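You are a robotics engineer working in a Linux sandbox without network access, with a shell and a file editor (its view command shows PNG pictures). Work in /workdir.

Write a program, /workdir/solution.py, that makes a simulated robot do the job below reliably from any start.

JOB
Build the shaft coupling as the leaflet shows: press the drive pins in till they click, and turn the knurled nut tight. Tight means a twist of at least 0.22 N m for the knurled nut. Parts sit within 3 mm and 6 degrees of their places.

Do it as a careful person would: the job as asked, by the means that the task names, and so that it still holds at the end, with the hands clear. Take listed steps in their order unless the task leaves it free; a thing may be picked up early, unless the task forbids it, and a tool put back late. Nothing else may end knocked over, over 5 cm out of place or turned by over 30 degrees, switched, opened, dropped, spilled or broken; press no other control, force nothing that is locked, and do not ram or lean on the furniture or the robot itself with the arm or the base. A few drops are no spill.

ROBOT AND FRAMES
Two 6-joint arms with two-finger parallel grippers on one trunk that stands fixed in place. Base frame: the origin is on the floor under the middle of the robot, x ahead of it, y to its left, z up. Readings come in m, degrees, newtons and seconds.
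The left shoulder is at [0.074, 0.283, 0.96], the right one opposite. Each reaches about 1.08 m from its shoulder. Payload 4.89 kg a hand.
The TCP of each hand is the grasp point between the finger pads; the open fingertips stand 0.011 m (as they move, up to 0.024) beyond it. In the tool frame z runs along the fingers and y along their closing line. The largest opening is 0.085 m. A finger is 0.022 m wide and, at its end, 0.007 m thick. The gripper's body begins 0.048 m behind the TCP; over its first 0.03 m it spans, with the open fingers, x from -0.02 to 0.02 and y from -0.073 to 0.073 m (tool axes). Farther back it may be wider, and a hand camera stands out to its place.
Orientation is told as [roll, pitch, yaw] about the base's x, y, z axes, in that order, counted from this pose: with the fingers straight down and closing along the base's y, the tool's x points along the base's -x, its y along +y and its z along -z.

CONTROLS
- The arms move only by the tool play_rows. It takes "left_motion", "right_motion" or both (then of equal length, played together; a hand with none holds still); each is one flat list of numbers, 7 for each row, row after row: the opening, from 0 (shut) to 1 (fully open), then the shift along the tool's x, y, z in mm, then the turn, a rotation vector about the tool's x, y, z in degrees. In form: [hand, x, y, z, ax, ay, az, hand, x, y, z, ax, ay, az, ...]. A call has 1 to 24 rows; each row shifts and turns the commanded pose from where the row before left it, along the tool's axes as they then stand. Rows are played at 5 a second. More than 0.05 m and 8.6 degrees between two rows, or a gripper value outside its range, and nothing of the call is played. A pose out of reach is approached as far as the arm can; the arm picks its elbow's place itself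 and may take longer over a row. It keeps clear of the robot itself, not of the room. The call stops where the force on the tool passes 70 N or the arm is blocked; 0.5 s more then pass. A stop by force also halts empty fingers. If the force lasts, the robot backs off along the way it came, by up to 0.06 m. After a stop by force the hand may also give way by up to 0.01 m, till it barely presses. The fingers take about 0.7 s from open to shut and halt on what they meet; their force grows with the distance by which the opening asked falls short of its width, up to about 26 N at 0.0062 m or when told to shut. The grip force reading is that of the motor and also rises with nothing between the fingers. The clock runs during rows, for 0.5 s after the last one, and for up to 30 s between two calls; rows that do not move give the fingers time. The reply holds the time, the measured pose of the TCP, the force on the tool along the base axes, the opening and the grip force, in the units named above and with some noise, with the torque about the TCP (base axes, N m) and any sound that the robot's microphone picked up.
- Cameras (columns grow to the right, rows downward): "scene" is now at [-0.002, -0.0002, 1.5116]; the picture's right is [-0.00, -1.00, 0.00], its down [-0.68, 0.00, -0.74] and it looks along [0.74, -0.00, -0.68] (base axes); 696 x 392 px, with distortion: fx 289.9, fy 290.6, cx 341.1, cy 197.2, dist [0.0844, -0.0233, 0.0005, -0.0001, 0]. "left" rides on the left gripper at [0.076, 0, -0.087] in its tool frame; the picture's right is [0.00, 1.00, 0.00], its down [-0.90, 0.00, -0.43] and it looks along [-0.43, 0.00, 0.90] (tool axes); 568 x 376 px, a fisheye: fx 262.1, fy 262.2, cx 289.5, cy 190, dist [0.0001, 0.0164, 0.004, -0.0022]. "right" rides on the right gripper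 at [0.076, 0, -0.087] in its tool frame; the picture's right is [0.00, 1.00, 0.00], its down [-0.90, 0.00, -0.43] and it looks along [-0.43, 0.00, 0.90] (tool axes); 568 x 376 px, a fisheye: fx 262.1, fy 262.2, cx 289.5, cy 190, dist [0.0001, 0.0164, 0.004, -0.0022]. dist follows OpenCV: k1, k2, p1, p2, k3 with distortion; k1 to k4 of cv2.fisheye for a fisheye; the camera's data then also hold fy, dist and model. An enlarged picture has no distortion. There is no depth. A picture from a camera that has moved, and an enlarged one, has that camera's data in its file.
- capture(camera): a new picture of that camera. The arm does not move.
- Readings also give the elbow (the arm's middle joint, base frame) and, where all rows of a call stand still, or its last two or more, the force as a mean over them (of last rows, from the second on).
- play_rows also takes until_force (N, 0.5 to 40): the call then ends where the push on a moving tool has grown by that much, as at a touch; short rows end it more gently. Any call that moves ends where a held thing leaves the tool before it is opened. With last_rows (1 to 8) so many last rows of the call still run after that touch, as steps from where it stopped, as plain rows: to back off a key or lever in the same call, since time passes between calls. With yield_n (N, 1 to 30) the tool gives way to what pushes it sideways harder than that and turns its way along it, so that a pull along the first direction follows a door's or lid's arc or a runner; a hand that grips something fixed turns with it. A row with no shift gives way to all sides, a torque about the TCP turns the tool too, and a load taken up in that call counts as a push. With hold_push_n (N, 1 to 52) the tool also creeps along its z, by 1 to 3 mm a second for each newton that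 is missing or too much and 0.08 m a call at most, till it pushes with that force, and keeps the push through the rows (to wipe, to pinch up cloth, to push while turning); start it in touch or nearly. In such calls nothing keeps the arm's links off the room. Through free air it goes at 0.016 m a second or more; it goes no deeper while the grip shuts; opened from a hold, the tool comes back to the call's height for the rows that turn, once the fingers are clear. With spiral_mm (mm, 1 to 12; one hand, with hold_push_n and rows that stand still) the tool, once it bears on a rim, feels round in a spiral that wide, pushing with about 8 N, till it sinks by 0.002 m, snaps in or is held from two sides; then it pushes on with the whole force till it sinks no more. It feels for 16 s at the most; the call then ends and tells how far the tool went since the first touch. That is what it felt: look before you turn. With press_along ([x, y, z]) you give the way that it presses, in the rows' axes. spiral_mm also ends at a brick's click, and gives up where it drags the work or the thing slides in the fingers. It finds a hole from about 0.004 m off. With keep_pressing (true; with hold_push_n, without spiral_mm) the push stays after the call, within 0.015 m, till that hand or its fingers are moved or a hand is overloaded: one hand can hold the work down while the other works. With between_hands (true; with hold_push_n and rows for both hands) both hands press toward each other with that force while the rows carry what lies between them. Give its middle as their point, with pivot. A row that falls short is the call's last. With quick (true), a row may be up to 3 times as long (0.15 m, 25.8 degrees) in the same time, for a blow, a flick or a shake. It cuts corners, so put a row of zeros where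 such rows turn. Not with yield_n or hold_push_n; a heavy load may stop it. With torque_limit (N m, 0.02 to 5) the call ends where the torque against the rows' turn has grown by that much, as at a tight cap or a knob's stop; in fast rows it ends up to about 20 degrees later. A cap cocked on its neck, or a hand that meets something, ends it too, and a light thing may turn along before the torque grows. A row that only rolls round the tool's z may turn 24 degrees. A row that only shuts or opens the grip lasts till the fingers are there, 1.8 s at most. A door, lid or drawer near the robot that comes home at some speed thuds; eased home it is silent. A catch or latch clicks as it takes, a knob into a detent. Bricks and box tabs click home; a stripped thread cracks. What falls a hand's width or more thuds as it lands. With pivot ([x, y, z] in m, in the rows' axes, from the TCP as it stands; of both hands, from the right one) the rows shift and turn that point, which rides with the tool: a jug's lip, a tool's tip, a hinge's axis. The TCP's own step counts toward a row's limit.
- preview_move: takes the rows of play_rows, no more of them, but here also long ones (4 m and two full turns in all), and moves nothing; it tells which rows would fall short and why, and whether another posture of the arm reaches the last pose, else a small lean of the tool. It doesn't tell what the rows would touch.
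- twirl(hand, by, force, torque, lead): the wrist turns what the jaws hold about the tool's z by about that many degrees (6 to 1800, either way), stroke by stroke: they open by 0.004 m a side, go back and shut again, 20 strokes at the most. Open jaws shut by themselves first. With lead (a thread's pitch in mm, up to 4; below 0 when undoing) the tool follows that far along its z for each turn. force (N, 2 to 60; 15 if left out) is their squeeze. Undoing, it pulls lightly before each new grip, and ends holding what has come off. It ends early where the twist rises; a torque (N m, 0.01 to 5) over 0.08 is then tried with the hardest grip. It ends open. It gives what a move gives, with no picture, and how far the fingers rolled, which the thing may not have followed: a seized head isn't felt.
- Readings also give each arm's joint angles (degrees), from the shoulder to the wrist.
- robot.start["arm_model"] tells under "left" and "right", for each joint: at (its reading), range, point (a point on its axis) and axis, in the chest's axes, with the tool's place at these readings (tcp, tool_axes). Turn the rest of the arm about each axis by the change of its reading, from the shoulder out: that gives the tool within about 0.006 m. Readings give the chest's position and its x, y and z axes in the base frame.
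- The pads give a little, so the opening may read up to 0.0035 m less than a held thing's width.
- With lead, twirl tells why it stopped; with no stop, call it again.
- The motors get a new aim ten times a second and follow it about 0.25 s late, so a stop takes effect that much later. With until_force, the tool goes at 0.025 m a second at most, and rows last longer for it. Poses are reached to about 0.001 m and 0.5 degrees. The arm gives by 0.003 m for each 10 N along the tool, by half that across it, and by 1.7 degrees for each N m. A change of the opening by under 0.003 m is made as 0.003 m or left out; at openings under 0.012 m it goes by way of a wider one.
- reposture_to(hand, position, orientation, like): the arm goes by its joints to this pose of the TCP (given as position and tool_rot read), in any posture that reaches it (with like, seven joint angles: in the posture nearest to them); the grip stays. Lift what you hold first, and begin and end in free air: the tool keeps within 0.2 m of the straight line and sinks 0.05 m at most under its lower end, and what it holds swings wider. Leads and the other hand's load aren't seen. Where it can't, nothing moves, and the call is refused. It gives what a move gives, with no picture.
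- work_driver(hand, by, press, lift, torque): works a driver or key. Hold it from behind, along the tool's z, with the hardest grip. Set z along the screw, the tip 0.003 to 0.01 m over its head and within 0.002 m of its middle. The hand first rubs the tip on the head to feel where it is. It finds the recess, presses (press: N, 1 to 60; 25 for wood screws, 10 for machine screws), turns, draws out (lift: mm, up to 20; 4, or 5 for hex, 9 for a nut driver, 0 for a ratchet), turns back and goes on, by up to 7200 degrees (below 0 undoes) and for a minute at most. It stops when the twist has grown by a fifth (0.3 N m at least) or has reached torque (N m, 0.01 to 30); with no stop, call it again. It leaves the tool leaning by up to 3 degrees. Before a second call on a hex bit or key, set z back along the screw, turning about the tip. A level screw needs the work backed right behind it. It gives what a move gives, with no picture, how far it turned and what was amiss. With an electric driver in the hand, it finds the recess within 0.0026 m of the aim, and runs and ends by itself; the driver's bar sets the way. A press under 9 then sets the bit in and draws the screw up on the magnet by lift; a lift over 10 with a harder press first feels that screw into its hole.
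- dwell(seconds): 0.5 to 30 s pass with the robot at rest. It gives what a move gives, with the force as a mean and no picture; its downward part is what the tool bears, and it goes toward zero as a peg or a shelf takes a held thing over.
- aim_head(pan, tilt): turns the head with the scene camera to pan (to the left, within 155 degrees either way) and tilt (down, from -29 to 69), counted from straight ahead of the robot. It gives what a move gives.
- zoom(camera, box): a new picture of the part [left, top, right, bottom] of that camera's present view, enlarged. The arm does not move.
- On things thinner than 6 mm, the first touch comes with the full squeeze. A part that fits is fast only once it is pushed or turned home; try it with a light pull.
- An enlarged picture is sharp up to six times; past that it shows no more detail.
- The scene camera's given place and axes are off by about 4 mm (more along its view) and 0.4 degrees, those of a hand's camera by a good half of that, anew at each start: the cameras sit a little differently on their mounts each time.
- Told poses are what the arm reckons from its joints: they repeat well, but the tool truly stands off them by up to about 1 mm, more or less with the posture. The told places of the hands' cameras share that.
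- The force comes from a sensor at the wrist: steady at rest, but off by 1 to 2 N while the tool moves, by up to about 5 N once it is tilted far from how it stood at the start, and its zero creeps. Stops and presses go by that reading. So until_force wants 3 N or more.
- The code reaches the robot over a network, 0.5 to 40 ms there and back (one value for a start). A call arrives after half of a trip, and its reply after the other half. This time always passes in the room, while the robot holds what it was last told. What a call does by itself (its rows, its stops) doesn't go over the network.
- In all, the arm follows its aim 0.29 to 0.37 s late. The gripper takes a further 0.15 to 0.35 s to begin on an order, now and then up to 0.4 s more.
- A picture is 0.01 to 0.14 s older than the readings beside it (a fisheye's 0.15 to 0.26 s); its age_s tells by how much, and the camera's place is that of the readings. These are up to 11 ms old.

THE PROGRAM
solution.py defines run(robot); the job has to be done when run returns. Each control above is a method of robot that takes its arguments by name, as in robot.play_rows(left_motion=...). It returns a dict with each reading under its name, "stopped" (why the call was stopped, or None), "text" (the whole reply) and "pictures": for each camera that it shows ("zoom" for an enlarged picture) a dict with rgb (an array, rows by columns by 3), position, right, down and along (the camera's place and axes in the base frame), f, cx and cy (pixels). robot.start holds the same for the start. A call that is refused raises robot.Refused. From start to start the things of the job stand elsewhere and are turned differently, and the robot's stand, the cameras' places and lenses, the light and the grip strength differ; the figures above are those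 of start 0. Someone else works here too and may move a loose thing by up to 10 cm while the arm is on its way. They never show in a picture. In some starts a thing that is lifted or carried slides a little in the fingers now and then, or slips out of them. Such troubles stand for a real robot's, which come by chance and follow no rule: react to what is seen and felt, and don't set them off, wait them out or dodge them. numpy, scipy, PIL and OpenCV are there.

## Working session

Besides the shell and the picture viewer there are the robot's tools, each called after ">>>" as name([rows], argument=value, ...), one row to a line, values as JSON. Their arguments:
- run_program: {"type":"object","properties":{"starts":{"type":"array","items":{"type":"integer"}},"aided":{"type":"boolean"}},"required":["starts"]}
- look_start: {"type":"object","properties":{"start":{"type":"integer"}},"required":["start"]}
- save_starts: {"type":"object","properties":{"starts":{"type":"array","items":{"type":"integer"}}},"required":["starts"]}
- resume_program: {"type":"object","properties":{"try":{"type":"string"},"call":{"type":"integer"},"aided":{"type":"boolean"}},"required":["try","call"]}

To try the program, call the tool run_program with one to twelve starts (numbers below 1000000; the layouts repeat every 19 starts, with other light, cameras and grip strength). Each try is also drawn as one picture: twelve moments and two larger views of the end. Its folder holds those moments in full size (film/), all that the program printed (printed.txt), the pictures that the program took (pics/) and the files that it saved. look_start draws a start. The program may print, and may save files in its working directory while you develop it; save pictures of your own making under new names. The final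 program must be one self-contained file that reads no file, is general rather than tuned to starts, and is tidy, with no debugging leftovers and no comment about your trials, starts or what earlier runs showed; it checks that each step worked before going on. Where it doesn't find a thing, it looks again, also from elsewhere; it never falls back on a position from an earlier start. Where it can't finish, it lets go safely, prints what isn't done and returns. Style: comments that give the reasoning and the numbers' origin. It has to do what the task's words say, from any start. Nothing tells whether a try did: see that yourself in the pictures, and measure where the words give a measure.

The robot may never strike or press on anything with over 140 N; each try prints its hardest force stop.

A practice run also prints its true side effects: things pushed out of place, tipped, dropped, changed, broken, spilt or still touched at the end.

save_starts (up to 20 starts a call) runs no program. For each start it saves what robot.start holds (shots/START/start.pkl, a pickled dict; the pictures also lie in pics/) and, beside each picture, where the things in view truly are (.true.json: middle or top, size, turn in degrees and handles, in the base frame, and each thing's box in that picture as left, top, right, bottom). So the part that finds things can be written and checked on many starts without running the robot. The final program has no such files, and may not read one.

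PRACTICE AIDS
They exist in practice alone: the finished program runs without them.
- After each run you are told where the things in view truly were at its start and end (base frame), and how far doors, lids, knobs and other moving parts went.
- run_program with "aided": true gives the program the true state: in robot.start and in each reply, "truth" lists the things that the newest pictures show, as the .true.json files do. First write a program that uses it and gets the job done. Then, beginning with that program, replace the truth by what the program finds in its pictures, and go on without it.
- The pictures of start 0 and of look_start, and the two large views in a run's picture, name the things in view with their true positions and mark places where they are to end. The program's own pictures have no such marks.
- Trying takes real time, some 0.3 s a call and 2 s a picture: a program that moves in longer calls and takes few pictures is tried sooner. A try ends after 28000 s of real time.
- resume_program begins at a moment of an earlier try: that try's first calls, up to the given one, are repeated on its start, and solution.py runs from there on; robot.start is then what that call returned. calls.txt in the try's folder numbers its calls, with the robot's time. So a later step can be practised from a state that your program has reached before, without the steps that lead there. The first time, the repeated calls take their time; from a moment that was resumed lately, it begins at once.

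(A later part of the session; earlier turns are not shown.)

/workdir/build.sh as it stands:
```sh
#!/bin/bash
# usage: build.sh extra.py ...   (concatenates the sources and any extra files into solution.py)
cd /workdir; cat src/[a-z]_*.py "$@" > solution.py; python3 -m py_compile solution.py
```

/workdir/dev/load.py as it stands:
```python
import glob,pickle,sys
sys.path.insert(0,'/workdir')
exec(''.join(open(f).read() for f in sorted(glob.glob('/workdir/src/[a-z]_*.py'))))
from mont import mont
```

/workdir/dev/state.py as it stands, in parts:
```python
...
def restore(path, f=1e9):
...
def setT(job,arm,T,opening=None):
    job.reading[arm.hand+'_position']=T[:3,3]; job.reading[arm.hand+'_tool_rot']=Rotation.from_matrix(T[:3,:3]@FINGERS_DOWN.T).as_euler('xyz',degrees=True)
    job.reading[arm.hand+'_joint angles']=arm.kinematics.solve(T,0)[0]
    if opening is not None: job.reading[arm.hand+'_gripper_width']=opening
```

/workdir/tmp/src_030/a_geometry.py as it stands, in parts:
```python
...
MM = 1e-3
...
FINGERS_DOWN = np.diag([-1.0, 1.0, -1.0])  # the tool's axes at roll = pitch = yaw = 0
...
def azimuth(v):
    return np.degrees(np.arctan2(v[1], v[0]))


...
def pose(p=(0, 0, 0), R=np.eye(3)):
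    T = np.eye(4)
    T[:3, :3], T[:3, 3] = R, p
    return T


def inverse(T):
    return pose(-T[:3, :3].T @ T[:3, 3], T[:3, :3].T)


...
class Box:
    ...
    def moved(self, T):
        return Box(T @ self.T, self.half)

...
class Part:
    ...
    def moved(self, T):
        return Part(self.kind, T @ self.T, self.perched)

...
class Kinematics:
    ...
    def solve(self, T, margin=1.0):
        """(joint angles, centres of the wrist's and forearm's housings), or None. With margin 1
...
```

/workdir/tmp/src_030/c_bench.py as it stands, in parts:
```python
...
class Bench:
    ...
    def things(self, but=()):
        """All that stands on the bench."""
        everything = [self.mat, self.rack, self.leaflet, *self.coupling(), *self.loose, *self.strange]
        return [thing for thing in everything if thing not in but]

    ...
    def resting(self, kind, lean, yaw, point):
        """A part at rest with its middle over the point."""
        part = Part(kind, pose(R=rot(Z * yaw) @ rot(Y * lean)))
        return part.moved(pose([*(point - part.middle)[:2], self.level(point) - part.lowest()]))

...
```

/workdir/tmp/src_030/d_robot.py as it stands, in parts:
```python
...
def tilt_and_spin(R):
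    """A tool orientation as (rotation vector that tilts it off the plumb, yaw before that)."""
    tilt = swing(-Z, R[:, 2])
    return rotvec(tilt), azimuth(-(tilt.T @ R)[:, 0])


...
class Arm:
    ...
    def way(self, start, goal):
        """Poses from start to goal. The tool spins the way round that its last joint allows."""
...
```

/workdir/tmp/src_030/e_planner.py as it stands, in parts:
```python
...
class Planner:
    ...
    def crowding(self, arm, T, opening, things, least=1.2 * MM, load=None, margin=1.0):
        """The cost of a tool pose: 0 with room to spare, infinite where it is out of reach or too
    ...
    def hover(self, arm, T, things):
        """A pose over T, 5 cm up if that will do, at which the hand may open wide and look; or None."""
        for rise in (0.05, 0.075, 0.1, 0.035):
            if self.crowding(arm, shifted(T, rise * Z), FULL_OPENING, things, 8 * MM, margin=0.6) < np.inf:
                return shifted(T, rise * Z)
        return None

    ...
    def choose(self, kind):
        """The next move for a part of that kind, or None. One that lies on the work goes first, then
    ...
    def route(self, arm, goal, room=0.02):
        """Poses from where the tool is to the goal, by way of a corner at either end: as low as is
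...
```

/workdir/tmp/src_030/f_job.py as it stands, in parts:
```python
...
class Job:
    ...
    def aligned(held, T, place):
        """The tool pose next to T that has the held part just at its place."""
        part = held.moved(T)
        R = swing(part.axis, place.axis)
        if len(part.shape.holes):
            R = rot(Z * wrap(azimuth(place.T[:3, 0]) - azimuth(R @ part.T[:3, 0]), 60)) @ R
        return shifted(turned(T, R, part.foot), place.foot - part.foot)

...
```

```bash
cd /workdir && sed -n 285,405p src/f_job.py
```

```text
        # The hands' cameras have measured it more finely, so only a plain move counts.
        in_place = view.refine(bench.coupling(), (1.5, 1.5, 0, 0, 0, 1))
        dbg("stock %.2f %.2f" % (score, view.score([part.moved(in_place) for part in bench.coupling()])), (apply(motion, bench.base.foot) - bench.base.foot).round(4), rotvec(motion[:3, :3]).round(1))  # DEV
        if score > max(0.3, view.score([part.moved(in_place) for part in bench.coupling()]) + 0.1):
            bench.move_coupling(motion)
        bench.survey(view)
        # From the head, a shadow or a corner can pass for a part; it is not followed up twice.
        bench.loose = [part for part in bench.loose if not any(map(part.is_like, bench.not_there))]
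        dev_view(self, view, "scene")  # DEV

    def missing(self, kind):
        return len(self.bench.seats(kind)) > sum(part.kind == kind for part in self.bench.loose)

    def find(self, kind):
        """Looks from one place after another, and yields whenever that may be enough: when all parts
        of that kind are accounted for. It looks from the head, closely at the flanges and at all that
        is in doubt, then all over the bench."""
        bench = self.bench
        if not self.missing(kind):
            yield
        self.take_stock()
        doubts = bench.flanges(but=kind) + bench.strange
        if not self.missing(kind):
            bench.strange = []  # shadows and reflections, most likely, since nothing is missing
            yield
            doubts += [part for part in bench.loose if part.kind == kind]
            bench.loose = [part for part in bench.loose if part.kind != kind]
        close = [(thing.middle, 0.125, spin) for spin in (0, 110, -110) for thing in doubts]
        wide = [(np.array([x, y, bench.height]), 0.2, 0) for y in np.linspace(-0.52, 0.52, 5) for x in (0.68, 0.95)]
        for point, distance, spin in close + wide:
            arm = min(self.arms, key=lambda arm: gap(arm.kinematics.root, point) + 0.1 * arm.parked)
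            T = self.planner.viewpoint(arm, point, distance, spin)
            if T is None or self.planner.route(arm, T) is None:
                continue
            self.travel(arm, T)
            view = arm.look(around(point, 0.08 if distance < 0.2 else 0.15, 0.02, 0.02))
            bench.survey(view)
            if gap(point, bench.base.foot) < 0.01 and self.measure_coupling(view):
                # What seems to stand behind the coupling may as well hang on it.
                bench.loose = [part for part in bench.loose if part.kind != kind or part.perched
                               or not bench.base.hides(part.skin(), view.eye).any()]
                for seat in bench.seats(kind):
                    self.check_seat(view, seat)
            if self.missing(kind) and distance < 0.2:
                bench.hunt(view, kind, point, 0.075)
            dev_view(self, view, "find")  # DEV
            if not self.missing(kind):
                yield
                if distance > 0.125:
                    break
                bench.loose = [part for part in bench.loose if part.kind != kind or not part.perched]
        yield

    # ------------------------------------------------------------ one part

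    def advance(self, kind):
        """Makes one move toward getting another part of that kind on to its seat."""
        for _ in self.find(kind):
            if not self.bench.seats(kind):
                return
            for part in self.bench.loose:
                if seat := self.hanging_on(part):
                    self.bench.loose.remove(part)
                    self.tamp(seat)
                    return
            if plan := self.planner.choose(kind):
                break
        else:
            raise Unfinished(f"no {kind} is to be seen where a hand can take it")
        dbg("==", kind, plan.arm.hand, "tilt", plan.tilt, "cost %.1f" % plan.cost, plan.part.middle.round(3), "" if plan.places[0] in self.bench.free_seats else "SPOT %s" % plan.places[0].foot.round(3))  # DEV
        try:
            if self.pick(plan):
                self.put(plan.arm, plan.places)
        except Lost:
            dbg("LOST at", plan.arm.T[:3, 3].round(3))  # DEV
            print(f"A {kind} has left the fingers; looking for it.")
            self.rise(plan.arm)
            self.call("dwell", seconds=3)  # a part that fell may still be rolling
            self.look_around(plan.arm, np.array([*plan.arm.T[:2, 3], self.bench.height]))

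    def hanging_on(self, part):
        """The seat that a pin or a bush has entered, if a push may yet bring it home."""
        if part.kind in TAMPS and part.perched and part.axis[2] > 0.9:
            return next((seat for seat in self.bench.seats(part.kind)
                         if gap(part.middle, seat.foot) < 8 * MM and seat not in self.tamped), None)
        return None

    def rise(self, arm):
        """Opens a little, and goes straight up to where the hand can open wide."""
        arm.held = None
        arm.grip(min(arm.width + RELEASE_PLAY, FULL_OPENING))
        up = self.planner.hover(arm, arm.T, self.bench.things())
        arm.move(shifted(arm.T, 0.06 * Z) if up is None else up, step=0.012, rest=0)
        arm.grip(FULL_OPENING)

    def pick(self, plan):
        """Looks at the part from just above, grips it and lifts it; False if that came to nothing."""
        arm, kind, bench, planner = plan.arm, plan.part.kind, self.bench, self.planner
        self.travel(arm, planner.hover(arm, plan.T, bench.things(but=[plan.part])))
        arm.grip(FULL_OPENING)
        view = arm.look(around(plan.part.middle, 0.035 + 0.75 * plan.part.shape.radius, 0.01, 0.01))
        if gap(plan.part.middle, bench.base.foot) < bench.base.shape.radius:
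            self.measure_coupling(view, [plan.part], [4 * MM])
        part = bench.recognise(view, plan.part)
        dev_view(self, view, "sight")  # DEV
        dbg(*(["not there"] if part is None else ["seen", ((part.middle - plan.part.middle) / MM).round(1), dev_truth(self, part)]))  # DEV
        if part is None:
            print(f"A {kind} is not where it was seen; looking round.")
            self.look_around(arm, plan.part.middle)
            return False
        part.cramped = part.perched or plan.part.cramped and not plan.part.perched
        plan = planner.plan(part, plan.places, [arm], [plan.tilt])
        if plan is None or self.hanging_on(part):
            dbg("no plan after sight")  # DEV
            return False
        above = planner.hover(arm, plan.T, bench.things(but=[part]))
        arm.asked = plan.width + play(part)
        self.travel(arm, above)
        if arm.move(plan.T, step=5 * MM, rest=1, until_force=8) and arm.T[2, 3] > plan.T[2, 3] + 3 * MM:
            dbg("BUMP", ((arm.T[:3, 3] - plan.T[:3, 3]) / MM).round(1))  # DEV
            planner.failed.append(plan.T)
```

```bash
cd /workdir && cat src/c_bench.py
```

```text
# ---------------------------------------------------------------- the bench

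USUAL_BENCH = 0.74  # a work bench's usual height; only a first guess, the hands' cameras measure it
MAT = 4 * MM  # the thickness of the mat under the base
RACK = 20 * MM  # the height of the red rack
WITHIN_REACH = Box(pose([0.7, 0, USUAL_BENCH]), [0.45, 0.9, 0])  # shoulders at x = 0.07, arms 1.08 m long
NEEDED = {"drive pin": 6, "rubber bush": 6, "spacer ring": 1, "hub flange": 1, "collared bush": 1,
          "thick washer": 1, "knurled nut": 1}  # in the leaflet's order
# Hues as (log red/green, log blue/green) less those of the bench top, which cancels the light's
# and the camera's cast; and the parts that come in each, largest first.
HUES = {"bench": (0, 0), "grey": (0.15, 0.13), "brass": (0.46, -0.53), "rubber": (0.88, -0.66), "red": (1.2, 0.08)}
KINDS = {"rubber": ("rubber bush",), "brass": ("collared bush", "spacer ring"),
         "grey": ("hub flange", "knurled nut", "thick washer", "drive pin")}
HUE_OF = {kind: hue for hue, kinds in KINDS.items() for kind in kinds}
# How well a part's edges agree with a close look, at the least. Matt rubber and brass mostly give
# 0.8 to 0.9; steel, which mirrors its surroundings, 0.5 to 0.8.
SURE = {"rubber": 0.65, "brass": 0.6, "grey": 0.45}
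# The angles off upright at which a part can rest. A pin or a collared bush lies on its collar and
# one end; the plain rings are the same either way up.
LEANS = {"drive pin": (0, 95.1), "collared bush": (0, 78.5, 180), "hub flange": (0,),
         "rubber bush": (0, 90), "spacer ring": (0, 90), "thick washer": (0, 90), "knurled nut": (0, 90)}
SLANTS = {"drive pin": (30, 60, 125), "collared bush": (30, 55, 110, 150)}  # propped up; for the rest 20 and 45


def plumb_box(outline, low, high):
    """The smallest upright box round a level outline."""
    (x, y), size, angle = cv2.minAreaRect(np.float32(outline / MM))
    return Box(pose([x * MM, y * MM, (low + high) / 2], rot(Z * angle)), [*np.array(size) * MM / 2, (high - low) / 2])


def straight_edge(pixels):
    """The line, in homogeneous form, on which most of a row of pixels lie."""
    points = np.c_[pixels, np.ones(len(pixels))]
    some = points[::len(points) // 16 + 1]
    lines = np.array([np.cross(a, b) for a, b in itertools.combinations(some, 2)])
    lines /= np.linalg.norm(lines[:, :2], axis=1, keepdims=True)
    return lines[np.minimum(np.abs(lines @ points.T), 3).sum(1).argmin()]


class Colours:
    """A picture's hue masks and its brightness, both judged against the bench top. plain masks a
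    surface whose colour is the top's plus the offset."""

    def __init__(self, view, plain, offset=0.0):
        log = np.log(cv2.GaussianBlur(view.rgb, (0, 0), 1.0) + 6)
        colour = np.dstack([log[..., 0] - log[..., 1], log[..., 2] - log[..., 1], log[..., 1]])
        colour -= np.median(colour[plain][::7], axis=0) - offset
        nearest = np.argmin([(colour[..., 0] - r) ** 2 + (colour[..., 1] - b) ** 2 for r, b in HUES.values()], 0)
        self.hue = {name: nearest == k for k, name in enumerate(HUES)}
        # Where a warm hue meets the green top, they blend into a grey fringe.
        self.hue["grey"] &= ~morph(nearest > 1, cv2.MORPH_DILATE, 7)
        self.colour, self.brightness = colour, colour[..., 2]


class Bench:
    """What is known of the bench: its furniture, the coupling so far, and the loose parts."""

    def __init__(self, view):
        self.height = USUAL_BENCH
        self.fitted, self.loose, self.strange = [], [], []
        self.not_there = []  # parts that a close look did not bear out
        self.map_furniture(view)
        self.base = Part("base", pose(self.mat.middle + Z * (MAT / 2 - SHAPES["base"].foot)))
        spots = {1: [np.zeros(3)], 6: [HOLE_CIRCLE * heading(60 * k) for k in range(6)]}
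        self.free_seats = [Part(kind, self.base.T @ pose(spot + STEPS[kind].seat * Z))
                           for kind, count in NEEDED.items() for spot in spots[count]]
        score, motion = self.locate(view)
        if score < 0.25:
            raise Unfinished("the base flange is not to be seen")
        self.move_coupling(motion)

    def locate(self, view):
        """(score, motion): where a picture of the whole bench shows the coupling, within 10 cm of where
        it was. The base repeats every 60 degrees; only a ring of pins or bushes with gaps tells more."""
        def fit(start, span):
            start = pose(view.search([part.moved(start) for part in self.coupling()], span)[1]) @ start
            motion = view.refine([part.moved(start) for part in self.coupling()], (5, 5, 0, 0, 0, 5)) @ start
            return view.score([part.moved(motion) for part in self.coupling()]), motion

        spins = {yaw: turned(np.eye(4), rot(Z * yaw), self.base.foot) for yaw in range(-180, 180, 10)}
        _, motion = max((fit(shifted(spins[yaw], [x, y, 0]), 0.04) for yaw in (-20, 0, 20)
                         for x, y in itertools.product((-0.07, 0, 0.07), repeat=2)), key=lambda found: found[0])
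        yaws = range(-180, 180, 10) if 0 < len(self.fitted) < 12 else range(-30, 30, 10)
        return max((fit(motion @ spins[yaw], 4 * MM) for yaw in yaws), key=lambda found: found[0])

    def map_furniture(self, view):
        """Outlines the top, the mat, the rack and the leaflet in a picture of the whole bench."""
        colours = Colours(view, view.cover([Box(pose([0.8, 0, self.height]), [0.2, 0.5, 0])]))
        top = hull(largest_patch(morph(colours.hue["bench"], cv2.MORPH_OPEN, 15)))
        self.top = plumb_box(view.on_plane(top, self.height)[:, :2], self.height - 0.03, self.height)
        on_top = view.cover([self.face()])

        def footprint(mask, height):
            # A block's footprint lies under its picture both at its foot's level and at its top's.
            patch = largest_patch(morph(morph(mask & on_top, cv2.MORPH_CLOSE, 25), cv2.MORPH_OPEN, 51))
            if not len(patch):
                raise Unfinished("the bench does not look as the leaflet's job needs it")
            low, high = (hull(view.on_plane(hull(patch), self.height + h) / MM) for h in (0, height))
            return plumb_box(cv2.intersectConvexConvex(low, high)[1][:, 0] * MM, self.height, self.height + height)

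        self.mat = footprint(colours.hue["grey"] & (colours.brightness < -0.4), MAT)
        self.mat_colour = np.median(colours.colour[view.cover([self.mat]) & (colours.brightness < -0.4)], axis=0)
        self.rack = footprint(colours.hue["red"], RACK)
        self.leaflet = self.find_leaflet(view, colours)

    def find_leaflet(self, view, colours):
        """The bright card stands on its lower edge; its upper edge, as long, gives its lean."""
        above = view.cover([Box(shifted(self.top.T, 0.2 * Z), self.top.half * [1, 0.9, 12])])
        white = colours.brightness > np.percentile(colours.brightness[above], 97) - 0.15
        patch = largest_patch(morph(white & above, cv2.MORPH_CLOSE, 9))
        sides = []
        for k, way in ((1, -1), (0, 1), (1, 1), (0, -1)):  # lower, left, upper and right side
            ordered = patch[np.argsort(way * patch[:, k])]
            sides.append(straight_edge(ordered[np.unique(ordered[:, 1 - k], return_index=True)[1]]))
        corners = np.cross(sides, np.roll(sides, 1, 0))
        corners = corners[:, :2] / corners[:, 2:]
        feet = view.on_plane(corners[:2], self.height)
        along = unit(feet[1] - feet[0])
        ways = np.array([np.cross(along, Z), Z])
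        up = least_squares(lambda v: (view.project(feet + v @ ways) - corners[:1:-1]).ravel(), [0.1, 0.3]).x @ ways
        R = np.array([np.cross(along, unit(up)), along, unit(up)]).T
        half = [5 * MM, gap(*feet) / 2 + 3 * MM, np.linalg.norm(up) / 2 + 3 * MM]
        return Box(pose(feet.mean(0) + up / 2 + R[:, 0] * 4 * MM, R), half)

    def face(self):
        """The top's face, short of its rim."""
        return Box(shifted(self.top.T, Z * self.top.half[2]), self.top.half * [1, 1, 0] - [0.02, 0.02, 0])

    def coupling(self):
        return [self.base, *self.fitted]

    def flanges(self, but):
        """The base and the loose hub: their faces are wide enough for a fallen part to stay on."""
        return [part for part in (self.base, *self.loose) if len(part.shape.holes) and part.kind != but]

    def move_coupling(self, T):
        for part in self.coupling() + self.free_seats:
            part.T = T @ part.T

    def seats(self, kind):
        """The places on the coupling that are free for a part of that kind."""
        return [seat for seat in self.free_seats if seat.kind == kind]

    def fit_in(self, part, seat):
        self.free_seats.remove(seat)
        self.fitted.append(part)

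    def things(self, but=()):
        """All that stands on the bench."""
        everything = [self.mat, self.rack, self.leaflet, *self.coupling(), *self.loose, *self.strange]
        return [thing for thing in everything if thing not in but]

    def level(self, point):
        """The height on which a part would rest there."""
        for block in (self.rack, self.mat):
            if block.distance(np.array([*point[:2], block.middle[2]])) <= 0:
                return block.middle[2] + block.half[2]
        return self.height

    def resting(self, kind, lean, yaw, point):
        """A part at rest with its middle over the point."""
        part = Part(kind, pose(R=rot(Z * yaw) @ rot(Y * lean)))
        return part.moved(pose([*(point - part.middle)[:2], self.level(point) - part.lowest()]))

    def survey(self, view):
        """Brings the loose parts up to date with all that the view shows."""
        # Parts cannot be told apart at under 25 degrees from the bench, or at over 1.6 mm a pixel.
        farthest = min(2.1 * (view.eye[2] - self.height), 1.6 * MM * view.f)
        region = view.cover([self.face()]) & view.cover([WITHIN_REACH])
        region &= ~view.cover([*view.hiders, self.leaflet], 4 * MM)
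        bare = region & ~view.cover([self.rack, *self.coupling(), *self.loose], 2 * MM)
        top, mat = bare & ~view.cover([self.mat]), bare & view.cover([self.mat])
        if bare.sum() < 2000:
            return
        colours = Colours(view, top) if top.sum() > 0.25 * mat.sum() else Colours(view, mat, self.mat_colour)
        # Grey on the dark mat counts only where it is brighter than the mat, or darker than a shadow.
        contrast = colours.brightness - (np.median(colours.brightness[mat]) if mat.sum() > 500 else self.mat_colour[2])
        colours.hue["grey"] &= ~view.cover([self.mat], 4 * MM) | (contrast > 0.3) | (contrast < -0.45)
        view.hue, doubtful = colours.hue, []
        for part in [part for part in self.loose if gap(part.middle, view.eye) < farthest]:
            if not part.perched and view.shows(part.skin(), self.things(but=[part, self.mat])).mean() > 0.7:
                self.loose.remove(part)
                merit, again = self.fit(view, colours, [part] if self.seats(part.kind) else [], 9 * MM)
                self.loose += [again] if merit > 0.95 else []
                doubtful += [again] if 0.6 < merit <= 0.95 else []
        self.strange = [thing for thing in self.strange if not view.shows(thing.middle[None], border=30)[0]]
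        for hue, kinds in KINDS.items():
            known = self.fitted + self.loose + [self.base] * (hue == "grey")
            mask = colours.hue[hue] & region & ~view.cover(known, 3.5 * MM)
            self.discover(view, colours, [kind for kind in kinds if self.seats(kind)], mask, farthest)
        self.loose += [part for part in doubtful if clearance(part.skin(), self.loose) > 0]

    def discover(self, view, colours, kinds, mask, farthest):
        """Explains patch after patch of the mask by one of the kinds; the rest are strange things."""
        scale = view.pixel_size(view.on_plane(np.array(mask.shape[::-1]) / 2, self.height))
        mask = morph(morph(mask, cv2.MORPH_OPEN, 2.5 * MM / scale), cv2.MORPH_CLOSE, 6 * MM / scale)
        while len(patch := largest_patch(mask)):
            spot = view.on_plane(patch.mean(0), self.height)
            area, width = len(patch) * view.pixel_size(spot) ** 2, np.ptp(patch, axis=0).max() * view.pixel_size(spot)
            if area < 110 * MM ** 2:  # a third of a pin
                return
            if gap(spot, view.eye) > farthest:
                mask[patch[:, 1], patch[:, 0]] = False
                continue
            best, found = 0.75, None
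            for toppled, kind in itertools.product((False, True), kinds):
                # A patch holds a fifth of a part at the least, and a few of them at the most.
                size = 2 * SHAPES[kind].radius * max(SHAPES[kind].top, SHAPES[kind].radius)
                if 0.2 < area / size < 6 and not (toppled and best > 1.2):
                    guesses = [self.resting(kind, lean, yaw, spot) for lean in LEANS[kind] if (lean > 0) == toppled
                               for yaw in self.yaws(kind, lean)]
                    guesses = [g.moved(pose(view.on_plane(patch.mean(0), g.middle[2]) - g.middle)) for g in guesses]
                    merit, part = self.fit(view, colours, guesses, width / 2, patch)
                    merit -= 0.2 * (toppled and kind != "drive pin")  # only pins topple easily
                    if merit > best:
                        best, found = merit, part
            if found:
                self.loose.append(found)
                mask &= ~view.cover([found], 3.5 * MM)
                continue
            mask[patch[:, 1], patch[:, 0]] = False
            box = plumb_box(view.on_plane(hull(patch), self.height + 5 * MM)[:, :2], self.height, self.height + 0.02)
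            # It is neither a fringe, nor furniture, nor on the coupling, where a hunt sees better.
            off_coupling = gap(box.middle, self.base.foot) > self.base.shape.radius
            if box.half.min() > 4 * MM and box.radius < 0.1 and off_coupling:
                self.strange.append(box)

    @staticmethod
    def yaws(kind, lean):
        if kind == "hub flange" and not lean:
            return range(0, 60, 10)
        if lean == 90:  # either end of a ring may count as its top; the nearer one is easier to reach
            return range(90, 270, 15)
        return range(0, 360 if lean % 180 else 1, 15)

    def fit(self, view, colours, guesses, span, patch=None):
        """(merit, part) for the guess that fits best within span, or (0, None). The merit adds the
        agreement of the edges to how well the part and the patch of its hue cover each other."""
        best, found = 0, None
        if not guesses:
            return best, found
        kind, near = guesses[0].kind, guesses[0].middle
        others = [thing for thing in self.things(but=[self.mat]) if gap(thing.middle, near) < thing.radius + 0.1]
        hue = colours.hue[HUE_OF[kind]]
        tint = np.float32(hue)
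        searched = sorted(((*view.search([g], span, others, tint=tint), g) for g in guesses), key=lambda s: -s[0])
        for _, shift, part in searched[:3]:
            part = part.moved(pose(shift))
            # If the search ended on another level, the part stands elsewhere on the line of sight.
            height = part.middle[2] + self.level(part.middle) - part.lowest()
            part = part.moved(pose(view.on_plane(view.project(part.middle), height) - part.middle))
            turn = 8 if abs(part.axis[2]) < 0.9 or len(part.shape.holes) else 0
            part = part.moved(view.refine([part], (4, 4, 0, 0, 0, turn), others))
            beside = [other for other in others if isinstance(other, Part)]
            before = [other for other in beside if view.pixel_size(other.middle) < view.pixel_size(part.middle)]
            covered = view.cover([part]) & ~view.cover(before)
            if not covered.any() or clearance(part.skin(), beside) < -3 * MM:
                continue
            edges, fill = view.score([part], others), hue[covered].mean()
            # Of the grey parts only the washer is black, though it may catch the light.
            black = np.median(colours.brightness[covered]) < -0.75
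            if HUE_OF[kind] == "grey" and black != (kind == "thick washer"):
                edges -= 0.35 if black else 0.17
            share = 1 if patch is None else covered[patch[:, 1], patch[:, 0]].mean()
            if DEBUG: print("   ", part.kind, part.middle.round(3), part.axis.round(2), "edges %.2f fill %.2f share %.2f" % (edges, fill, share))  # DEV
            if edges > SURE[HUE_OF[kind]] - 0.25 and share > 0.2 and edges + fill * share > best:
                best, found = edges + fill * share, part
        return best, found

    def recognise(self, view, part):
        """A known part as a close view shows it, or None. Where its known pose fits poorly, all
        resting poses are tried, and then any pose."""
        sure = SURE[HUE_OF[part.kind]]
        best, found, something = sure - 0.23, None, part.perched
        self.survey(view)
        for attempt in ("known", "resting", "any"):
            if attempt == "known" and part.perched:
                self.loose.remove(part)
                self.perch(view, [(part.moved(pose(dz * MM * Z)), 0) for dz in (0, -4, 4)])
            elif attempt == "resting":
                self.survey(view)
            elif attempt == "any" and something:
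                self.hunt(view, part.kind, part.middle, 0.02)
            near = [other for other in self.loose if other.kind == part.kind and gap(other.middle, part.middle) < 0.03]
            if near:
                other, something = min(near, key=lambda other: gap(other.middle, part.middle)), True
                self.loose.remove(other)
                things, turn = self.things(but=[self.mat]), 3 * (is_lying(other) or len(other.shape.holes) > 0)
                other = other.moved(view.refine([other], (1, 1, 0.5, 0, 0, turn), things))
                # With six freedoms to fit, a perched part scores a little higher than it deserves.
                if (score := view.score([other], things) - 0.08 * (other.perched and not part.perched)) > best:
                    best, found = score, other
                dbg("sight", attempt, "%.2f" % score, other.middle.round(3), other.axis.round(2))  # DEV
            if best > sure:
                break
        if found and part.kind == "knurled nut" and found.axis @ part.axis < -0.9:
            found = found.flipped()  # its faces look alike, so what was known of them still holds
        (self.loose if found else self.not_there).append(found or part)
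        return found

    def hunt(self, view, kind, point, span):
        """Looks near the point for a part in any pose: one that has fallen on or against something."""
        rest, guesses = view.without(self.coupling() + self.loose), []
        tint = np.float32(view.hue[HUE_OF[kind]]) if view.hue and HUE_OF[kind] != "grey" else None

        def likeliest(parts, span, handicap):
            searched = sorted(((*rest.search([part], span, tint=tint), part) for part in parts), key=lambda s: -s[0])
            guesses.extend((part.moved(pose(shift)), handicap) for _, shift, part in searched[:4])

        heights = {self.level(point)}
        for flange in self.flanges(but=kind):
            if gap(point, flange.foot) < span + flange.shape.radius:
                heights.add(flange.foot[2] + flange.shape.holes[-1, 0])
                # From the first bush on, there is also the level of the bushes' tops and the fitted hub's face.
                if flange is self.base and len(self.fitted) > 6:
                    heights.add(flange.foot[2] + 0.024)
        for lean, height in itertools.product(LEANS[kind] + SLANTS.get(kind, (20, 45)), heights):
            parts = [self.resting(kind, lean, yaw, point) for yaw in self.yaws(kind, lean)]
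            parts = [part.moved(pose(Z * (height - part.lowest()))) for part in parts]
            likeliest(parts, span, 0.06 * (lean not in LEANS[kind]))
        # It may also hang on its way on to a seat, upright or aslant.
        slants = [np.eye(3)] + [rot(lean * heading(yaw)) for lean in (12, 28, 48) for yaw in range(0, 360, 45)]
        for seat in self.seats(kind):
            if gap(seat.foot, point) < span:
                likeliest([seat.moved(shifted(turned(np.eye(4), R, seat.middle), height * Z)) for R in slants
                           for height in np.arange(-3 * MM, STEPS[kind].entry + 9 * MM, 6 * MM)], 5 * MM, 0)
        self.perch(view, guesses)

    def perch(self, view, guesses):
        """Fits each (part, handicap) in all six freedoms, and takes the best for a perched part."""
        things, rest = self.things(but=[self.mat, *self.strange]), view.without(self.coupling() + self.loose)
        best, found = SURE[HUE_OF[guesses[0][0].kind]] - 0.13, None
        for part, handicap in guesses:
            for span in (5 * MM, 2 * MM):
                part = part.moved(pose(rest.search([part], span, things)[1]))
                part = part.moved(view.refine([part], (3, 3, 3, 8, 8, 8), things))
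                if len(part.shape.holes):
                    spun = [Part(part.kind, part.T @ pose(R=rot(Z * angle))) for angle in range(0, 60, 4)]
                    part = max(spun, key=lambda other: view.score([other], things))
            # Edges that known parts explain count half, and a part that is mostly hidden proves little.
            score = (view.score([part], things) + rest.score([part], things)) / 2
            score *= min(1, view.shows(part.skin(), things).mean() / 0.7)
            if view.hue and HUE_OF[part.kind] != "grey" and score > best:  # steel takes on any hue
                score *= min(1, view.hue[HUE_OF[part.kind]][view.cover([part])].mean() / 0.45)
            # Seen end on, a pin is a set of circles, and so is an empty hole.
            if part.kind == "drive pin" and abs(unit(view.eye - part.middle) @ part.axis) > 0.97:
                score /= 2
            score -= handicap + 0.12 * sum(part.is_like(other) for other in self.not_there)
            # Nothing sinks deeper into another thing than a pin's collar does into a hole.
            solid = [thing for thing in things if not is_threaded_on(part, thing)]
            if score > best and clearance(part.skin(), solid) > -4.5 * MM and part.lowest() > self.height - 3 * MM:
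                best, found = score, part
        if DEBUG and found: print("   hunt", found.kind, "%.2f" % best, found.middle.round(3), found.axis.round(2))  # DEV
        if found:
            self.strange = [thing for thing in self.strange if clearance(found.skin(), [thing]) > 5 * MM]
            R = rot(Z * azimuth(found.axis)) @ rot(Y * np.degrees(np.arccos(np.clip(found.axis[2], -1, 1))))
            T = found.T if len(found.shape.holes) else pose(found.foot, R)
            self.loose.append(self.settled(view, Part(found.kind, T, perched=True)))

    def settled(self, view, part):
        """The part at rest, if it is within 6 degrees of that and within the 4 mm by which a fit may be
        off along the line of sight. A survey misses it where its steel mirrors the bench's green."""
        for lean in LEANS[part.kind]:
            flat = self.resting(part.kind, lean, azimuth(part.T[:3, 1]) - 90, part.middle)
            if flat.axis @ part.axis > 0.995 and abs(flat.middle[2] - part.middle[2]) < 4 * MM:
                return flat.moved(pose(view.on_plane(view.project(part.middle), flat.middle[2]) - flat.middle))
        return part
DEBUG = False  # DEV
```

```bash
cd /workdir && cat src/d_robot.py; cat dev/state.py; cat dev/t_hunt2.py; tail -40 runs/030_start421/log.txt
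```

```text
# ---------------------------------------------------------------- the robot

# A hand's camera in its tool frame, from the manual: columns are right, down and along.
HAND_CAMERA = pose([0.076, 0, -0.087], np.array([[0, -0.9026, -0.4305], [1, 0, 0], [0, -0.4305, 0.9026]]))


def picture_box(camera, T, points):
    """The box round the points in a camera's own, distorted picture; T is the camera's pose."""
    local = (points - T[:3, 3]) @ T[:3, :3]
    off = np.arctan2(np.hypot(local[:, 0], local[:, 1]), local[:, 2])
    k = camera["dist"]
    if camera["model"] == "fisheye":
        r = off * (1 + sum(k[i] * off ** (2 * i + 2) for i in range(4)))
    else:
        r = np.tan(np.minimum(off, 1.0))
        r = r * (1 + k[0] * r ** 2 + k[1] * r ** 4)
    pixels = unit(local[:, :2]) * r[:, None] * camera["f"] + [camera["cx"], camera["cy"]]
    size = np.array(camera["rgb"].shape[1::-1])
    low = np.clip(pixels.min(0) - 1, 0, size - 24)
    high = np.clip(pixels.max(0) + 1, low + 24, size)
    return [int(v) for v in (*low, *high)]


def tilt_and_spin(R):
    """A tool orientation as (rotation vector that tilts it off the plumb, yaw before that)."""
    tilt = swing(-Z, R[:, 2])
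    return rotvec(tilt), azimuth(-(tilt.T @ R)[:, 0])


def tool_axes(tilt, spin):
    return rot(tilt) @ rot(Z * spin) @ FINGERS_DOWN


class Arm:
    """One arm: its readings, its rows and its camera."""

    def __init__(self, cell, hand):
        self.cell, self.hand = cell, hand
        self.kinematics = Kinematics(cell.robot.start, hand)
        self.lens = cell.robot.start["pictures"][hand]
        self.mount = np.eye(4)
        self.asked = self.opening  # the opening last ordered
        self.held, self.width = None, 0.0  # the part in the fingers, in the tool frame, and its width there
        self.parked = False

    @property
    def T(self):
        turn = Rotation.from_euler("xyz", self.cell.reading[self.hand + "_tool_rot"], degrees=True)
        return pose(self.cell.reading[self.hand + "_position"], turn.as_matrix() @ FINGERS_DOWN)

    @property
    def opening(self):
        return self.cell.reading[self.hand + "_gripper_width"]

    @property
    def joints(self):
        return self.cell.reading[self.hand + "_joint angles"]

    @property
    def force(self):
        return np.array(self.cell.reading[self.hand + "_force"])

    def play(self, rows, **options):
        """Plays rows of (shift, turn), 24 to a call; returns why it stopped, if it did."""
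        grip = float(np.clip(self.asked / FULL_OPENING, 0, 1))
        for k in range(0, len(rows), 24):
            flat = [float(v) for row in rows[k:k + 24] for v in (grip, *row)]
            stopped = self.cell.call("play_rows", **{self.hand + "_motion": flat}, **options)["stopped"]
            if stopped:
                return stopped
        return None

    def move(self, *goals, step=0.04, rest=2, **options):
        """Goes straight from pose to pose, then rests so that readings and pictures are settled."""
        T, rows = self.T, []
        for goal in goals:
            turn, shift, R = rotvec(T[:3, :3].T @ goal[:3, :3]), goal[:3, 3] - T[:3, 3], T[:3, :3]
            n = int(np.ceil(max(np.linalg.norm(shift) / step, np.linalg.norm(turn) / 8.0) - 1e-6))
            for _ in range(n):
                rows.append((*(shift @ R / n / MM), *(turn / n)))
                R = R @ rot(turn / n)
            T = goal
        return self.play(rows + [np.zeros(6)] * rest, **options)

    def settle(self, goal, within):
        """The joints stick a little, so a pose is corrected once or twice by what it reads."""
        for _ in range(2):
            miss = inverse(self.T) @ goal
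            if np.linalg.norm(miss[:3, 3]) < within and np.linalg.norm(rotvec(miss[:3, :3])) < 0.6:
                break
            self.move(goal, step=0.01, rest=1)

    def grip(self, opening):
        """Orders the opening and waits until the fingers stand still. The order is not repeated
        while they move: a small change is made as 3 mm, so they would overshoot."""
        self.asked, ordered = opening, False
        for _ in range(4):
            before = self.opening
            if abs(before - opening) < 0.6 * MM:
                break
            if not ordered:
                ordered = not self.play([np.zeros(6)])
                continue
            self.cell.call("dwell", seconds=0.5)
            if abs(self.opening - before) < 0.7 * MM:
                break

    def grip_force(self):
        """The mean of three readings: one alone scatters by a third of a newton."""
        return np.mean([self.cell.call("dwell", seconds=0.5)[self.hand + "_gripper_force"] for _ in range(3)])

    def look(self, points):
        """An enlarged picture from the hand's camera that takes in the points."""
        T = self.T
        box = picture_box(self.lens, T @ HAND_CAMERA, points)
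        picture = self.cell.call("zoom", camera=self.hand, box=box)["pictures"]["zoom"]
        boxes = [Box(T @ box.T, box.half + 0.6 * MM) for box in hand_boxes(self.opening)]
        # The parts' profiles are good to about 0.2 mm; finer pixels would only make the fits brittle.
        f = np.linalg.norm(points.mean(0) - picture["position"]) / (0.2 * MM)
        view = View(shrunk(picture, f), self.mount, boxes[:12])
        view.picture = picture  # DEV
        view.tool = T  # DEV
        return view

    def way(self, start, goal):
        """Poses from start to goal. The tool spins the way round that its last joint allows."""
        ends = []
        for T in (start, goal):
            tilt, spin = tilt_and_spin(T[:3, :3])
            solved = self.kinematics.solve(T, margin=0)
            q = solved[0] if solved else self.joints
            roughly = self.kinematics.side * (q[-1] - q[0])
            ends.append(np.r_[T[:3, 3], tilt, roughly + wrap(spin - roughly)])
        change = ends[1] - ends[0]
        n = int(max(np.linalg.norm(change[:3]) / 0.025, np.linalg.norm(change[3:]) / 7.0)) + 1
        return [pose(v[:3], tool_axes(v[3:6], v[6])) for v in np.linspace(*ends, n + 1)[1:]]
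exec(open('/workdir/dev/load.py').read()); exec(open('/workdir/dev/debug.py').read())
class R: pass
def restore(path, f=1e9):
    S=pickle.load(open(path,'rb'))
    r=R(); r.start=dict(pickle.load(open('/workdir/shots/0/start.pkl','rb'))); r.start.update(S['reading'])
    job=Job(r); b=job.bench=Bench.__new__(Bench)
    b.height=S['height']; b.base=Part('base',S['base']); b.strange=[]; b.not_there=[]; b.mat_colour=S.get('mat_colour',np.array([.15,.13,-.8]))
    b.fitted=[Part(*p) for p in S['fitted']]; b.loose=[Part(*p) for p in S['loose']]; b.free_seats=[Part(*p) for p in S['seats']]
    for k,(T,h) in S['boxes'].items(): setattr(b,k,Box(T,h))
    for a,m,p in zip(job.arms,S['mounts'],S['parked']): a.mount=m; a.parked=p
    job.scene_shift=S['shift']; job.planner=Planner(b,job.arms)
    T=S['told']
    v=View(shrunk(dict(rgb=cv2.imdecode(S['png'],1),f=S['f'],cx=S['centre'][0],cy=S['centre'][1],position=T[:3,3],right=T[:3,0],down=T[:3,1],along=T[:3,2]),f),inverse(T)@S['T'],[Box(*h) for h in S['hiders']])
    job.S=S
    for p,k in zip(b.loose,S.get('perched',[])): p.perched=k
    job.held=[Part(*p) for p in S['held']]
    return job,v
def setT(job,arm,T,opening=None):
    job.reading[arm.hand+'_position']=T[:3,3]; job.reading[arm.hand+'_tool_rot']=Rotation.from_matrix(T[:3,:3]@FINGERS_DOWN.T).as_euler('xyz',degrees=True)
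    job.reading[arm.hand+'_joint angles']=arm.kinematics.solve(T,0)[0]
    if opening is not None: job.reading[arm.hand+'_gripper_width']=opening
exec(open('/workdir/dev/state.py').read())
import sys
def dbg(*a): pass
for path,kind in [a.split(':') for a in sys.argv[1:]]:
    job,v=restore('runs/'+path+'.pkl'); kind=[k for k in NEEDED if kind in k][0]; b=job.bench
    b.loose=[p for p in b.loose if not p.perched and (p.kind!=kind or gap(p.middle,b.base.foot)>.15)]
    t=time.time(); b.survey(v); print(path,'survey',[(p.middle.round(3),p.axis.round(2),round(v.score([p],b.things(but=[p,b.mat])),2)) for p in b.loose if p.kind==kind and gap(p.middle,b.base.foot)<.15],'%.1fs'%(time.time()-t))
    DEBUG=True; t=time.time(); b.hunt(v,kind,b.base.foot,0.075); DEBUG=False
    print('      truth',[(np.round(x['centre'],3),x.get('tilt')) for x in job.S['truth'] or [] if x['name']==kind and gap(x['centre'],b.base.foot)<.12 and (NEEDED[kind]==1 or not any(gap(x['centre'],f.middle)<.003 and abs(x['centre'][2]-f.middle[2])<.004 for f in b.fitted))],'%.1fs'%(time.time()-t))
[521 1020s] scene [0, 0, 0, 1, 1, 1, 1] [] strange []
[524 1035s] coupling 0.82 [-0.31 -0.06 -0.36] [ 0.    0.   -0.03]
[524 1035s] inspect 0.13 [-0.5 -0.  45.2]
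[524 1035s] find [0, 0, 1, 1, 1, 1, 1] [('spacer ring', array([ 0.771, -0.075,  0.778]), array([ 0.17, -0.76,  0.63]))] strange []
[526 1053s] find [0, 0, 0, 1, 1, 1, 1] [] strange []
[528 1065s] coupling 0.83 [0.03 0.37 0.61] [0.   0.   0.01]
[528 1065s] inspect 0.13 [-0.5  0.  42.6]
[528 1065s] find [0, 0, 1, 1, 1, 1, 1] [('spacer ring', array([ 0.77 , -0.073,  0.781]), array([-0.43,  0.65,  0.62]))] strange []
[528 1065s] == spacer ring right tilt -10 cost 14.5 [ 0.77  -0.073  0.781] SPOT [ 0.81  -0.38   0.759]
[530 1084s] coupling 0.85 [ 0.22 -0.18 -0.05] [0.   0.   0.04]
[530 1084s] sight known 0.77 [ 0.769 -0.073  0.781] [-0.44  0.67  0.6 ]
[530 1084s] seen [-0.1 -0.3 -0.1] ('err', array([-0.6,  2.6,  0.7]))
[534 1092s] gripped 0.0367 25.2 [ 0.2 -0.5  0.3] [ 0.5 -1.  -1. ]
[537 1098s] held 0.84 [ 2.  -0.1  0. ] [-0.2  4.  -0.1]
[540 1100s] held 0.86 [-0.7 -0.2  0.5] [-0.   0.1 -0. ]
[546 1108s] == spacer ring right tilt -50 cost 11.0 [ 0.805 -0.38   0.759] 
[546 1108s] Traceback (most recent call last):
  File "solution.py", line 2094, in run
    task()
    ~~~~^^
  File "solution.py", line 1488, in run
    self.advance(kind)
    ~~~~~~~~~~~~^^^^^^
  File "solution.py", line 2163, in advance
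    return _advance(self, kind)
  File "solution.py", line 1786, in advance
    if self.pick(plan):
       ~~~~~~~~~^^^^^^
  File "solution.py", line 1813, in pick
    self.travel(arm, planner.hover(arm, plan.T, bench.things(but=[plan.part])))
    ~~~~~~~~~~~^^^^^^^^^^^^^^^^^^^^^^^^^^^^^^^^^^^^^^^^^^^^^^^^^^^^^^^^^^^^^^^^
  File "solution.py", line 1534, in travel
    if stopped := self.carry(arm, go):
                  ~~~~~~~~~~^^^^^^^^^
  File "solution.py", line 1542, in carry
    stopped = move()
  File "solution.py", line 1531, in go
    raise Unfinished("there is no clear way for the arm")
<run_path>.Unfinished: there is no clear way for the arm
```

```bash
cd /workdir && tail -12 runs/030_start421/calls.txt | cut -c1-300; ls runs/030_start421/*.pkl | tail -5; cat dev/debug.py | head -80; cat dev/t_plan.py
```

```text
537 1098.2 s zoom
538 1098.5 s zoom
539 1099.8 s play_rows
540 1099.8 s zoom
541 1100.1 s zoom
542 1102.0 s play_rows
543 1104.2 s play_rows
544 1105.4 s play_rows
545 1107.1 s play_rows
546 1108.5 s play_rows
547 1115.1 s play_rows
548 1119.8 s play_rows
runs/030_start421/s0528_find.pkl
runs/030_start421/s0530_sight.pkl
runs/030_start421/s0537_held.pkl
runs/030_start421/s0540_held.pkl
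runs/030_start421/start.pkl


import os, time, pickle
np.set_printoptions(suppress=True, linewidth=200)
_dev = {'n': 0, 'calls': 0, 'clock': 0}
def dbg(*a):
    with open('log.txt', 'a') as f: print('[%d %.0fs]' % (_dev['calls'], _dev['clock']), *a, file=f)
def dev_call(job, control, args, reply):
    if not _dev['calls']: pickle.dump(job.robot.start, open('start.pkl', 'wb'))
    if 'spiral_mm' in args or control == 'twirl': open('texts.txt', 'a').write('[%d] %s\n\n' % (_dev['calls'] + 1, reply['text']))
    _dev['calls'] += 1; _dev['clock'] = reply.get('clock', _dev['clock'])
    h = [l for l in reply['text'].splitlines() if l.startswith('heard')]
    if [l for l in h if l != 'heard: snap' or 'hold_push_n' not in args] or (reply.get('stopped') and 'as much as was asked' not in reply['stopped'] and 'it sank' not in reply['stopped'] and control != 'twirl') or 'short' in reply['text']:
        dbg('   *', control, (reply.get('stopped') or '')[:110], h, [l[-60:] for l in reply['text'].splitlines() if 'short' in l])
    if control == 'zoom': _dev['pic'] = reply['pictures']['zoom']
def dev_truth(job, part):
    ts = [t for t in job.reading.get('truth') or [] if t['name'] == part.kind]
    if not ts: return ''
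    t = min(ts, key=lambda t: gap(t['centre'], part.middle)); return 'err', ((part.middle - t['centre']) / MM).round(1)
def dev_view(job, v, name, arm=None):
    b = job.bench; im = np.uint8(np.clip(v.rgb[..., ::-1], 0, 255)).copy()
    held = [arm.held.moved(arm.T)] if arm and arm.held else []
    for p in b.coupling() + b.loose + held:
        if not v.shows(p.skin()).any(): continue
        pts = v.outline([p], [t for t in b.things(but=[p, b.mat]) + held if t is not p and gap(t.middle, p.middle) < .15])[0]
        for u in v.project(pts): cv2.circle(im, tuple(int(k) for k in u.round()), 0, (255, 0, 255) if p in held else (0, 255, 255), -1)
    for t in [b.mat, b.rack, b.leaflet] + b.strange:
        cv2.polylines(im, [np.int32(hull(np.clip(v.project(t.hulls()[0]), -1e4, 1e4)))], True, (0, 0, 255) if t in b.strange else (255, 255, 0))
    cv2.putText(im, '%d %s' % (_dev['calls'], name), (5, 18), 0, .6, (255, 255, 255), 2)
    cv2.imwrite('v%04d_%s.jpg' % (_dev['calls'], name), im)
    if name in ('scene', 'around', 'find'): dbg(name, [sum(p.kind == k for p in b.loose) for k in NEEDED], [(p.kind, p.middle.round(3), p.axis.round(2)) for p in b.loose if p.perched or abs(p.axis[2]) < .9], 'strange', [s.middle.round(2) for s in b.strange])
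    state = dict(base=b.base.T, fitted=[(p.kind, p.T) for p in b.fitted], loose=[(p.kind, p.T) for p in b.loose], seats=[(p.kind, p.T) for p in b.free_seats], height=b.height, mat_colour=b.mat_colour, perched=[p.perched for p in b.loose], truth=job.reading.get('truth'),
                 boxes={k: (getattr(b, k).T, getattr(b, k).half) for k in ('mat', 'rack', 'leaflet', 'top')}, mounts=[a.mount for a in job.arms], shift=job.scene_shift,
                 reading={k: x for k, x in job.reading.items() if k not in ('pictures', 'truth')}, held=[(p.kind, p.T) for p in held], T=v.T, told=v.told, f=v.f, centre=v.centre,
                 hiders=[(h.T, h.half) for h in v.hiders if isinstance(h, Box)], png=cv2.imencode('.png', np.uint8(np.clip(v.rgb, 0, 255)))[1], parked=[a.parked for a in job.arms])
    pickle.dump(state, open('s%04d_%s.pkl' % (_dev['calls'], name), 'wb'))
exec(open('dev/load.py').read()); exec(open('dev/debug.py').read())
import json
class R: pass
def setup(n):
    D=pickle.load(open(f'runs/009_start{n}/survey.pkl','rb'))
    r=R(); r.start=D['start']; job=Job(r); v=View(stitch(D['tiles'][0],D['tiles'][1:],1300)); b=job.bench=Bench(v); b.survey(v)
    job.planner=Planner(b,job.arms)
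    for a in job.arms: a.parked=True
    return job
def simulate(job):
    b,P=job.bench,job.planner; out=[]; worst=0
    def setT(arm,T):
        job.reading[arm.hand+'_position']=T[:3,3]; job.reading[arm.hand+'_tool_rot']=Rotation.from_matrix(T[:3,:3]@FINGERS_DOWN.T).as_euler('xyz',degrees=True)
        job.reading[arm.hand+'_joint angles']=arm.kinematics.solve(T)[0]
    def go(arm,T):
        if P.route(arm,T) is None: out.append('NOROUTE')
        setT(arm,T)
    parks=[pose([0.42, 0.56 * a.kinematics.side, 1.0], FINGERS_DOWN) for a in job.arms]
    for a,T in zip(job.arms,parks): setT(a,T)
    for kind in NEEDED:
        k=0
        while b.seats(kind):
            t0=time.time(); p=P.choose(kind); worst=max(worst,time.time()-t0); k+=1
            if p is None or k>12: out.append('FAIL '+kind); return out,worst
            arm=p.arm
            for a,T in zip(job.arms,parks):
                if a is not arm and not a.parked: go(a,T); a.parked=True
            arm.parked=False; job.reading[arm.hand+'_gripper_width']=.085
            go(arm,P.hover(arm,p.T,b.things(but=[p.part]))); b.loose.remove(p.part); arm.held=p.part.moved(inverse(p.T)); job.reading[arm.hand+'_gripper_width']=STEPS[kind].width
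            c,place,T,short=P.best_place(arm,arm.held,p.width,p.places)
            go(arm,shifted(T,P.approach(place)*Z)); arm.held=None; setT(arm,P.hover(arm,T,b.things()+[place])); job.reading[arm.hand+'_gripper_width']=.085
            seat=place in b.free_seats
            if seat: b.free_seats.remove(place); b.fitted.append(place)
            else: b.loose.append(place)
            out.append('%s%s%d%s%s(%.1f)'%(kind.split()[-1][:3] if kind!='collared bush' else 'col',arm.hand[0].upper(),p.tilt,'' if seat else '>SPOT','+%d'%(short*1e3) if short else '',p.cost))
    return out,worst
if __name__=='__main__':
  for n in [int(a) for a in sys.argv[1:]] or (1,3,5,6,10,12,13,15,17,18):
    out,w=simulate(setup(n)); print(n,'%.0fs'%w,' '.join(out),flush=True)
```

```bash
cd /workdir && ./build.sh dev/debug.py >/dev/null; cat > dev/t_route421.py <<'EOF'
exec(open('/workdir/dev/state.py').read())
def dbg(*a): pass
job,v=restore('runs/030_start421/s0540_held.pkl'); b,P=job.bench,job.planner
arm=job.arms[1]; held=job.held[0]; arm.held=held.moved(inverse(arm.T)); arm.width=0.037
print(arm.T.round(3), held.middle, held.axis)
place=b.resting('spacer ring',90,azimuth(held.axis),np.array([0.805,-0.38,0.75]))
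T=job.aligned(arm.held,arm.T,place); b.loose.append(place); arm.held=None
up=P.hover(arm,T,b.things()); setT(job,arm,up,0.085)
print('up',up[:3,3],tilt_and_spin(up[:3,:3]),arm.joints)
plan=P.choose('spacer ring'); print(plan.arm.hand,plan.tilt,plan.cost)
goal=P.hover(arm,plan.T,b.things(but=[plan.part])); print('goal',goal[:3,3],tilt_and_spin(goal[:3,:3]),arm.kinematics.solve(goal,0)[0])
print('route',P.route(arm,goal) is not None)
print('goal crowd',[P.crowding(arm,goal,0.085,b.things(),l*MM,margin=.5) for l in (0,1,3,6)])
for T in arm.way(arm.T,goal): print(T[:3,3].round(3),P.crowding(arm,T,0.085,b.things(),2*MM,margin=.5), bool(arm.kinematics.solve(T,.5)))
park=pose([0.42, 0.56 * arm.kinematics.side, 1.0], FINGERS_DOWN)
print('to park',P.route(arm,park) is not None); setT(job,arm,park,0.085); print('from park',P.route(arm,goal) is not None)
EOF
python3 dev/t_route421.py
```

```text
[[ 0.498 -0.841  0.212  0.804]
 [-0.773 -0.541 -0.332 -0.379]
 [ 0.394  0.002 -0.919  0.808]
 [ 0.     0.     0.     1.   ]] [ 0.80533717 -0.38022642  0.78868435] [-0.54210197  0.84030701 -0.00309489]
up [ 0.80379608 -0.37862512  0.82896773] (array([-19.40777154, -12.38513111,   0.        ]), np.float64(122.7796513175297)) [  -1.05795445   42.4444165    86.2170285   141.8954658   109.01081433 -126.06312986]
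right -50 10.958765203948007
goal [ 0.79406441 -0.36304885  0.82286325] (array([-33.61244157, -21.68418253,   0.        ]), np.float64(-57.17297917483719)) [  4.69198804  45.4064415   91.65959086 158.65366802 124.52981387  55.0830849 ]
route False
goal crowd [np.float64(0.0), np.float64(0.0), np.float64(0.0), np.float64(0.0)]
[ 0.803 -0.378  0.829] 0.0 True
[ 0.803 -0.377  0.828] 0.0 True
[ 0.803 -0.377  0.828] 0.0 True
[ 0.802 -0.376  0.828] 0.0 True
[ 0.802 -0.376  0.828] 0.0 True
[ 0.802 -0.375  0.828] 0.0 True
[ 0.801 -0.374  0.827] 0.0 True
[ 0.801 -0.374  0.827] 0.0 True
[ 0.8   -0.373  0.827] 0.0 True
[ 0.8   -0.373  0.827] 0.0 True
[ 0.8   -0.372  0.826] inf False
[ 0.799 -0.371  0.826] inf False
[ 0.799 -0.371  0.826] inf False
[ 0.799 -0.37   0.826] inf False
[ 0.798 -0.37   0.825] inf False
[ 0.798 -0.369  0.825] 0.0 True
[ 0.797 -0.368  0.825] 0.0 True
[ 0.797 -0.368  0.825] 0.0 True
[ 0.797 -0.367  0.825] 0.0 True
[ 0.796 -0.367  0.824] 0.0 True
[ 0.796 -0.366  0.824] 0.0 True
[ 0.796 -0.365  0.824] 0.0 True
[ 0.795 -0.365  0.824] 0.0 True
[ 0.795 -0.364  0.823] 0.0 True
[ 0.794 -0.364  0.823] 0.0 True
[ 0.794 -0.363  0.823] 0.0 True
to park True
from park True
```

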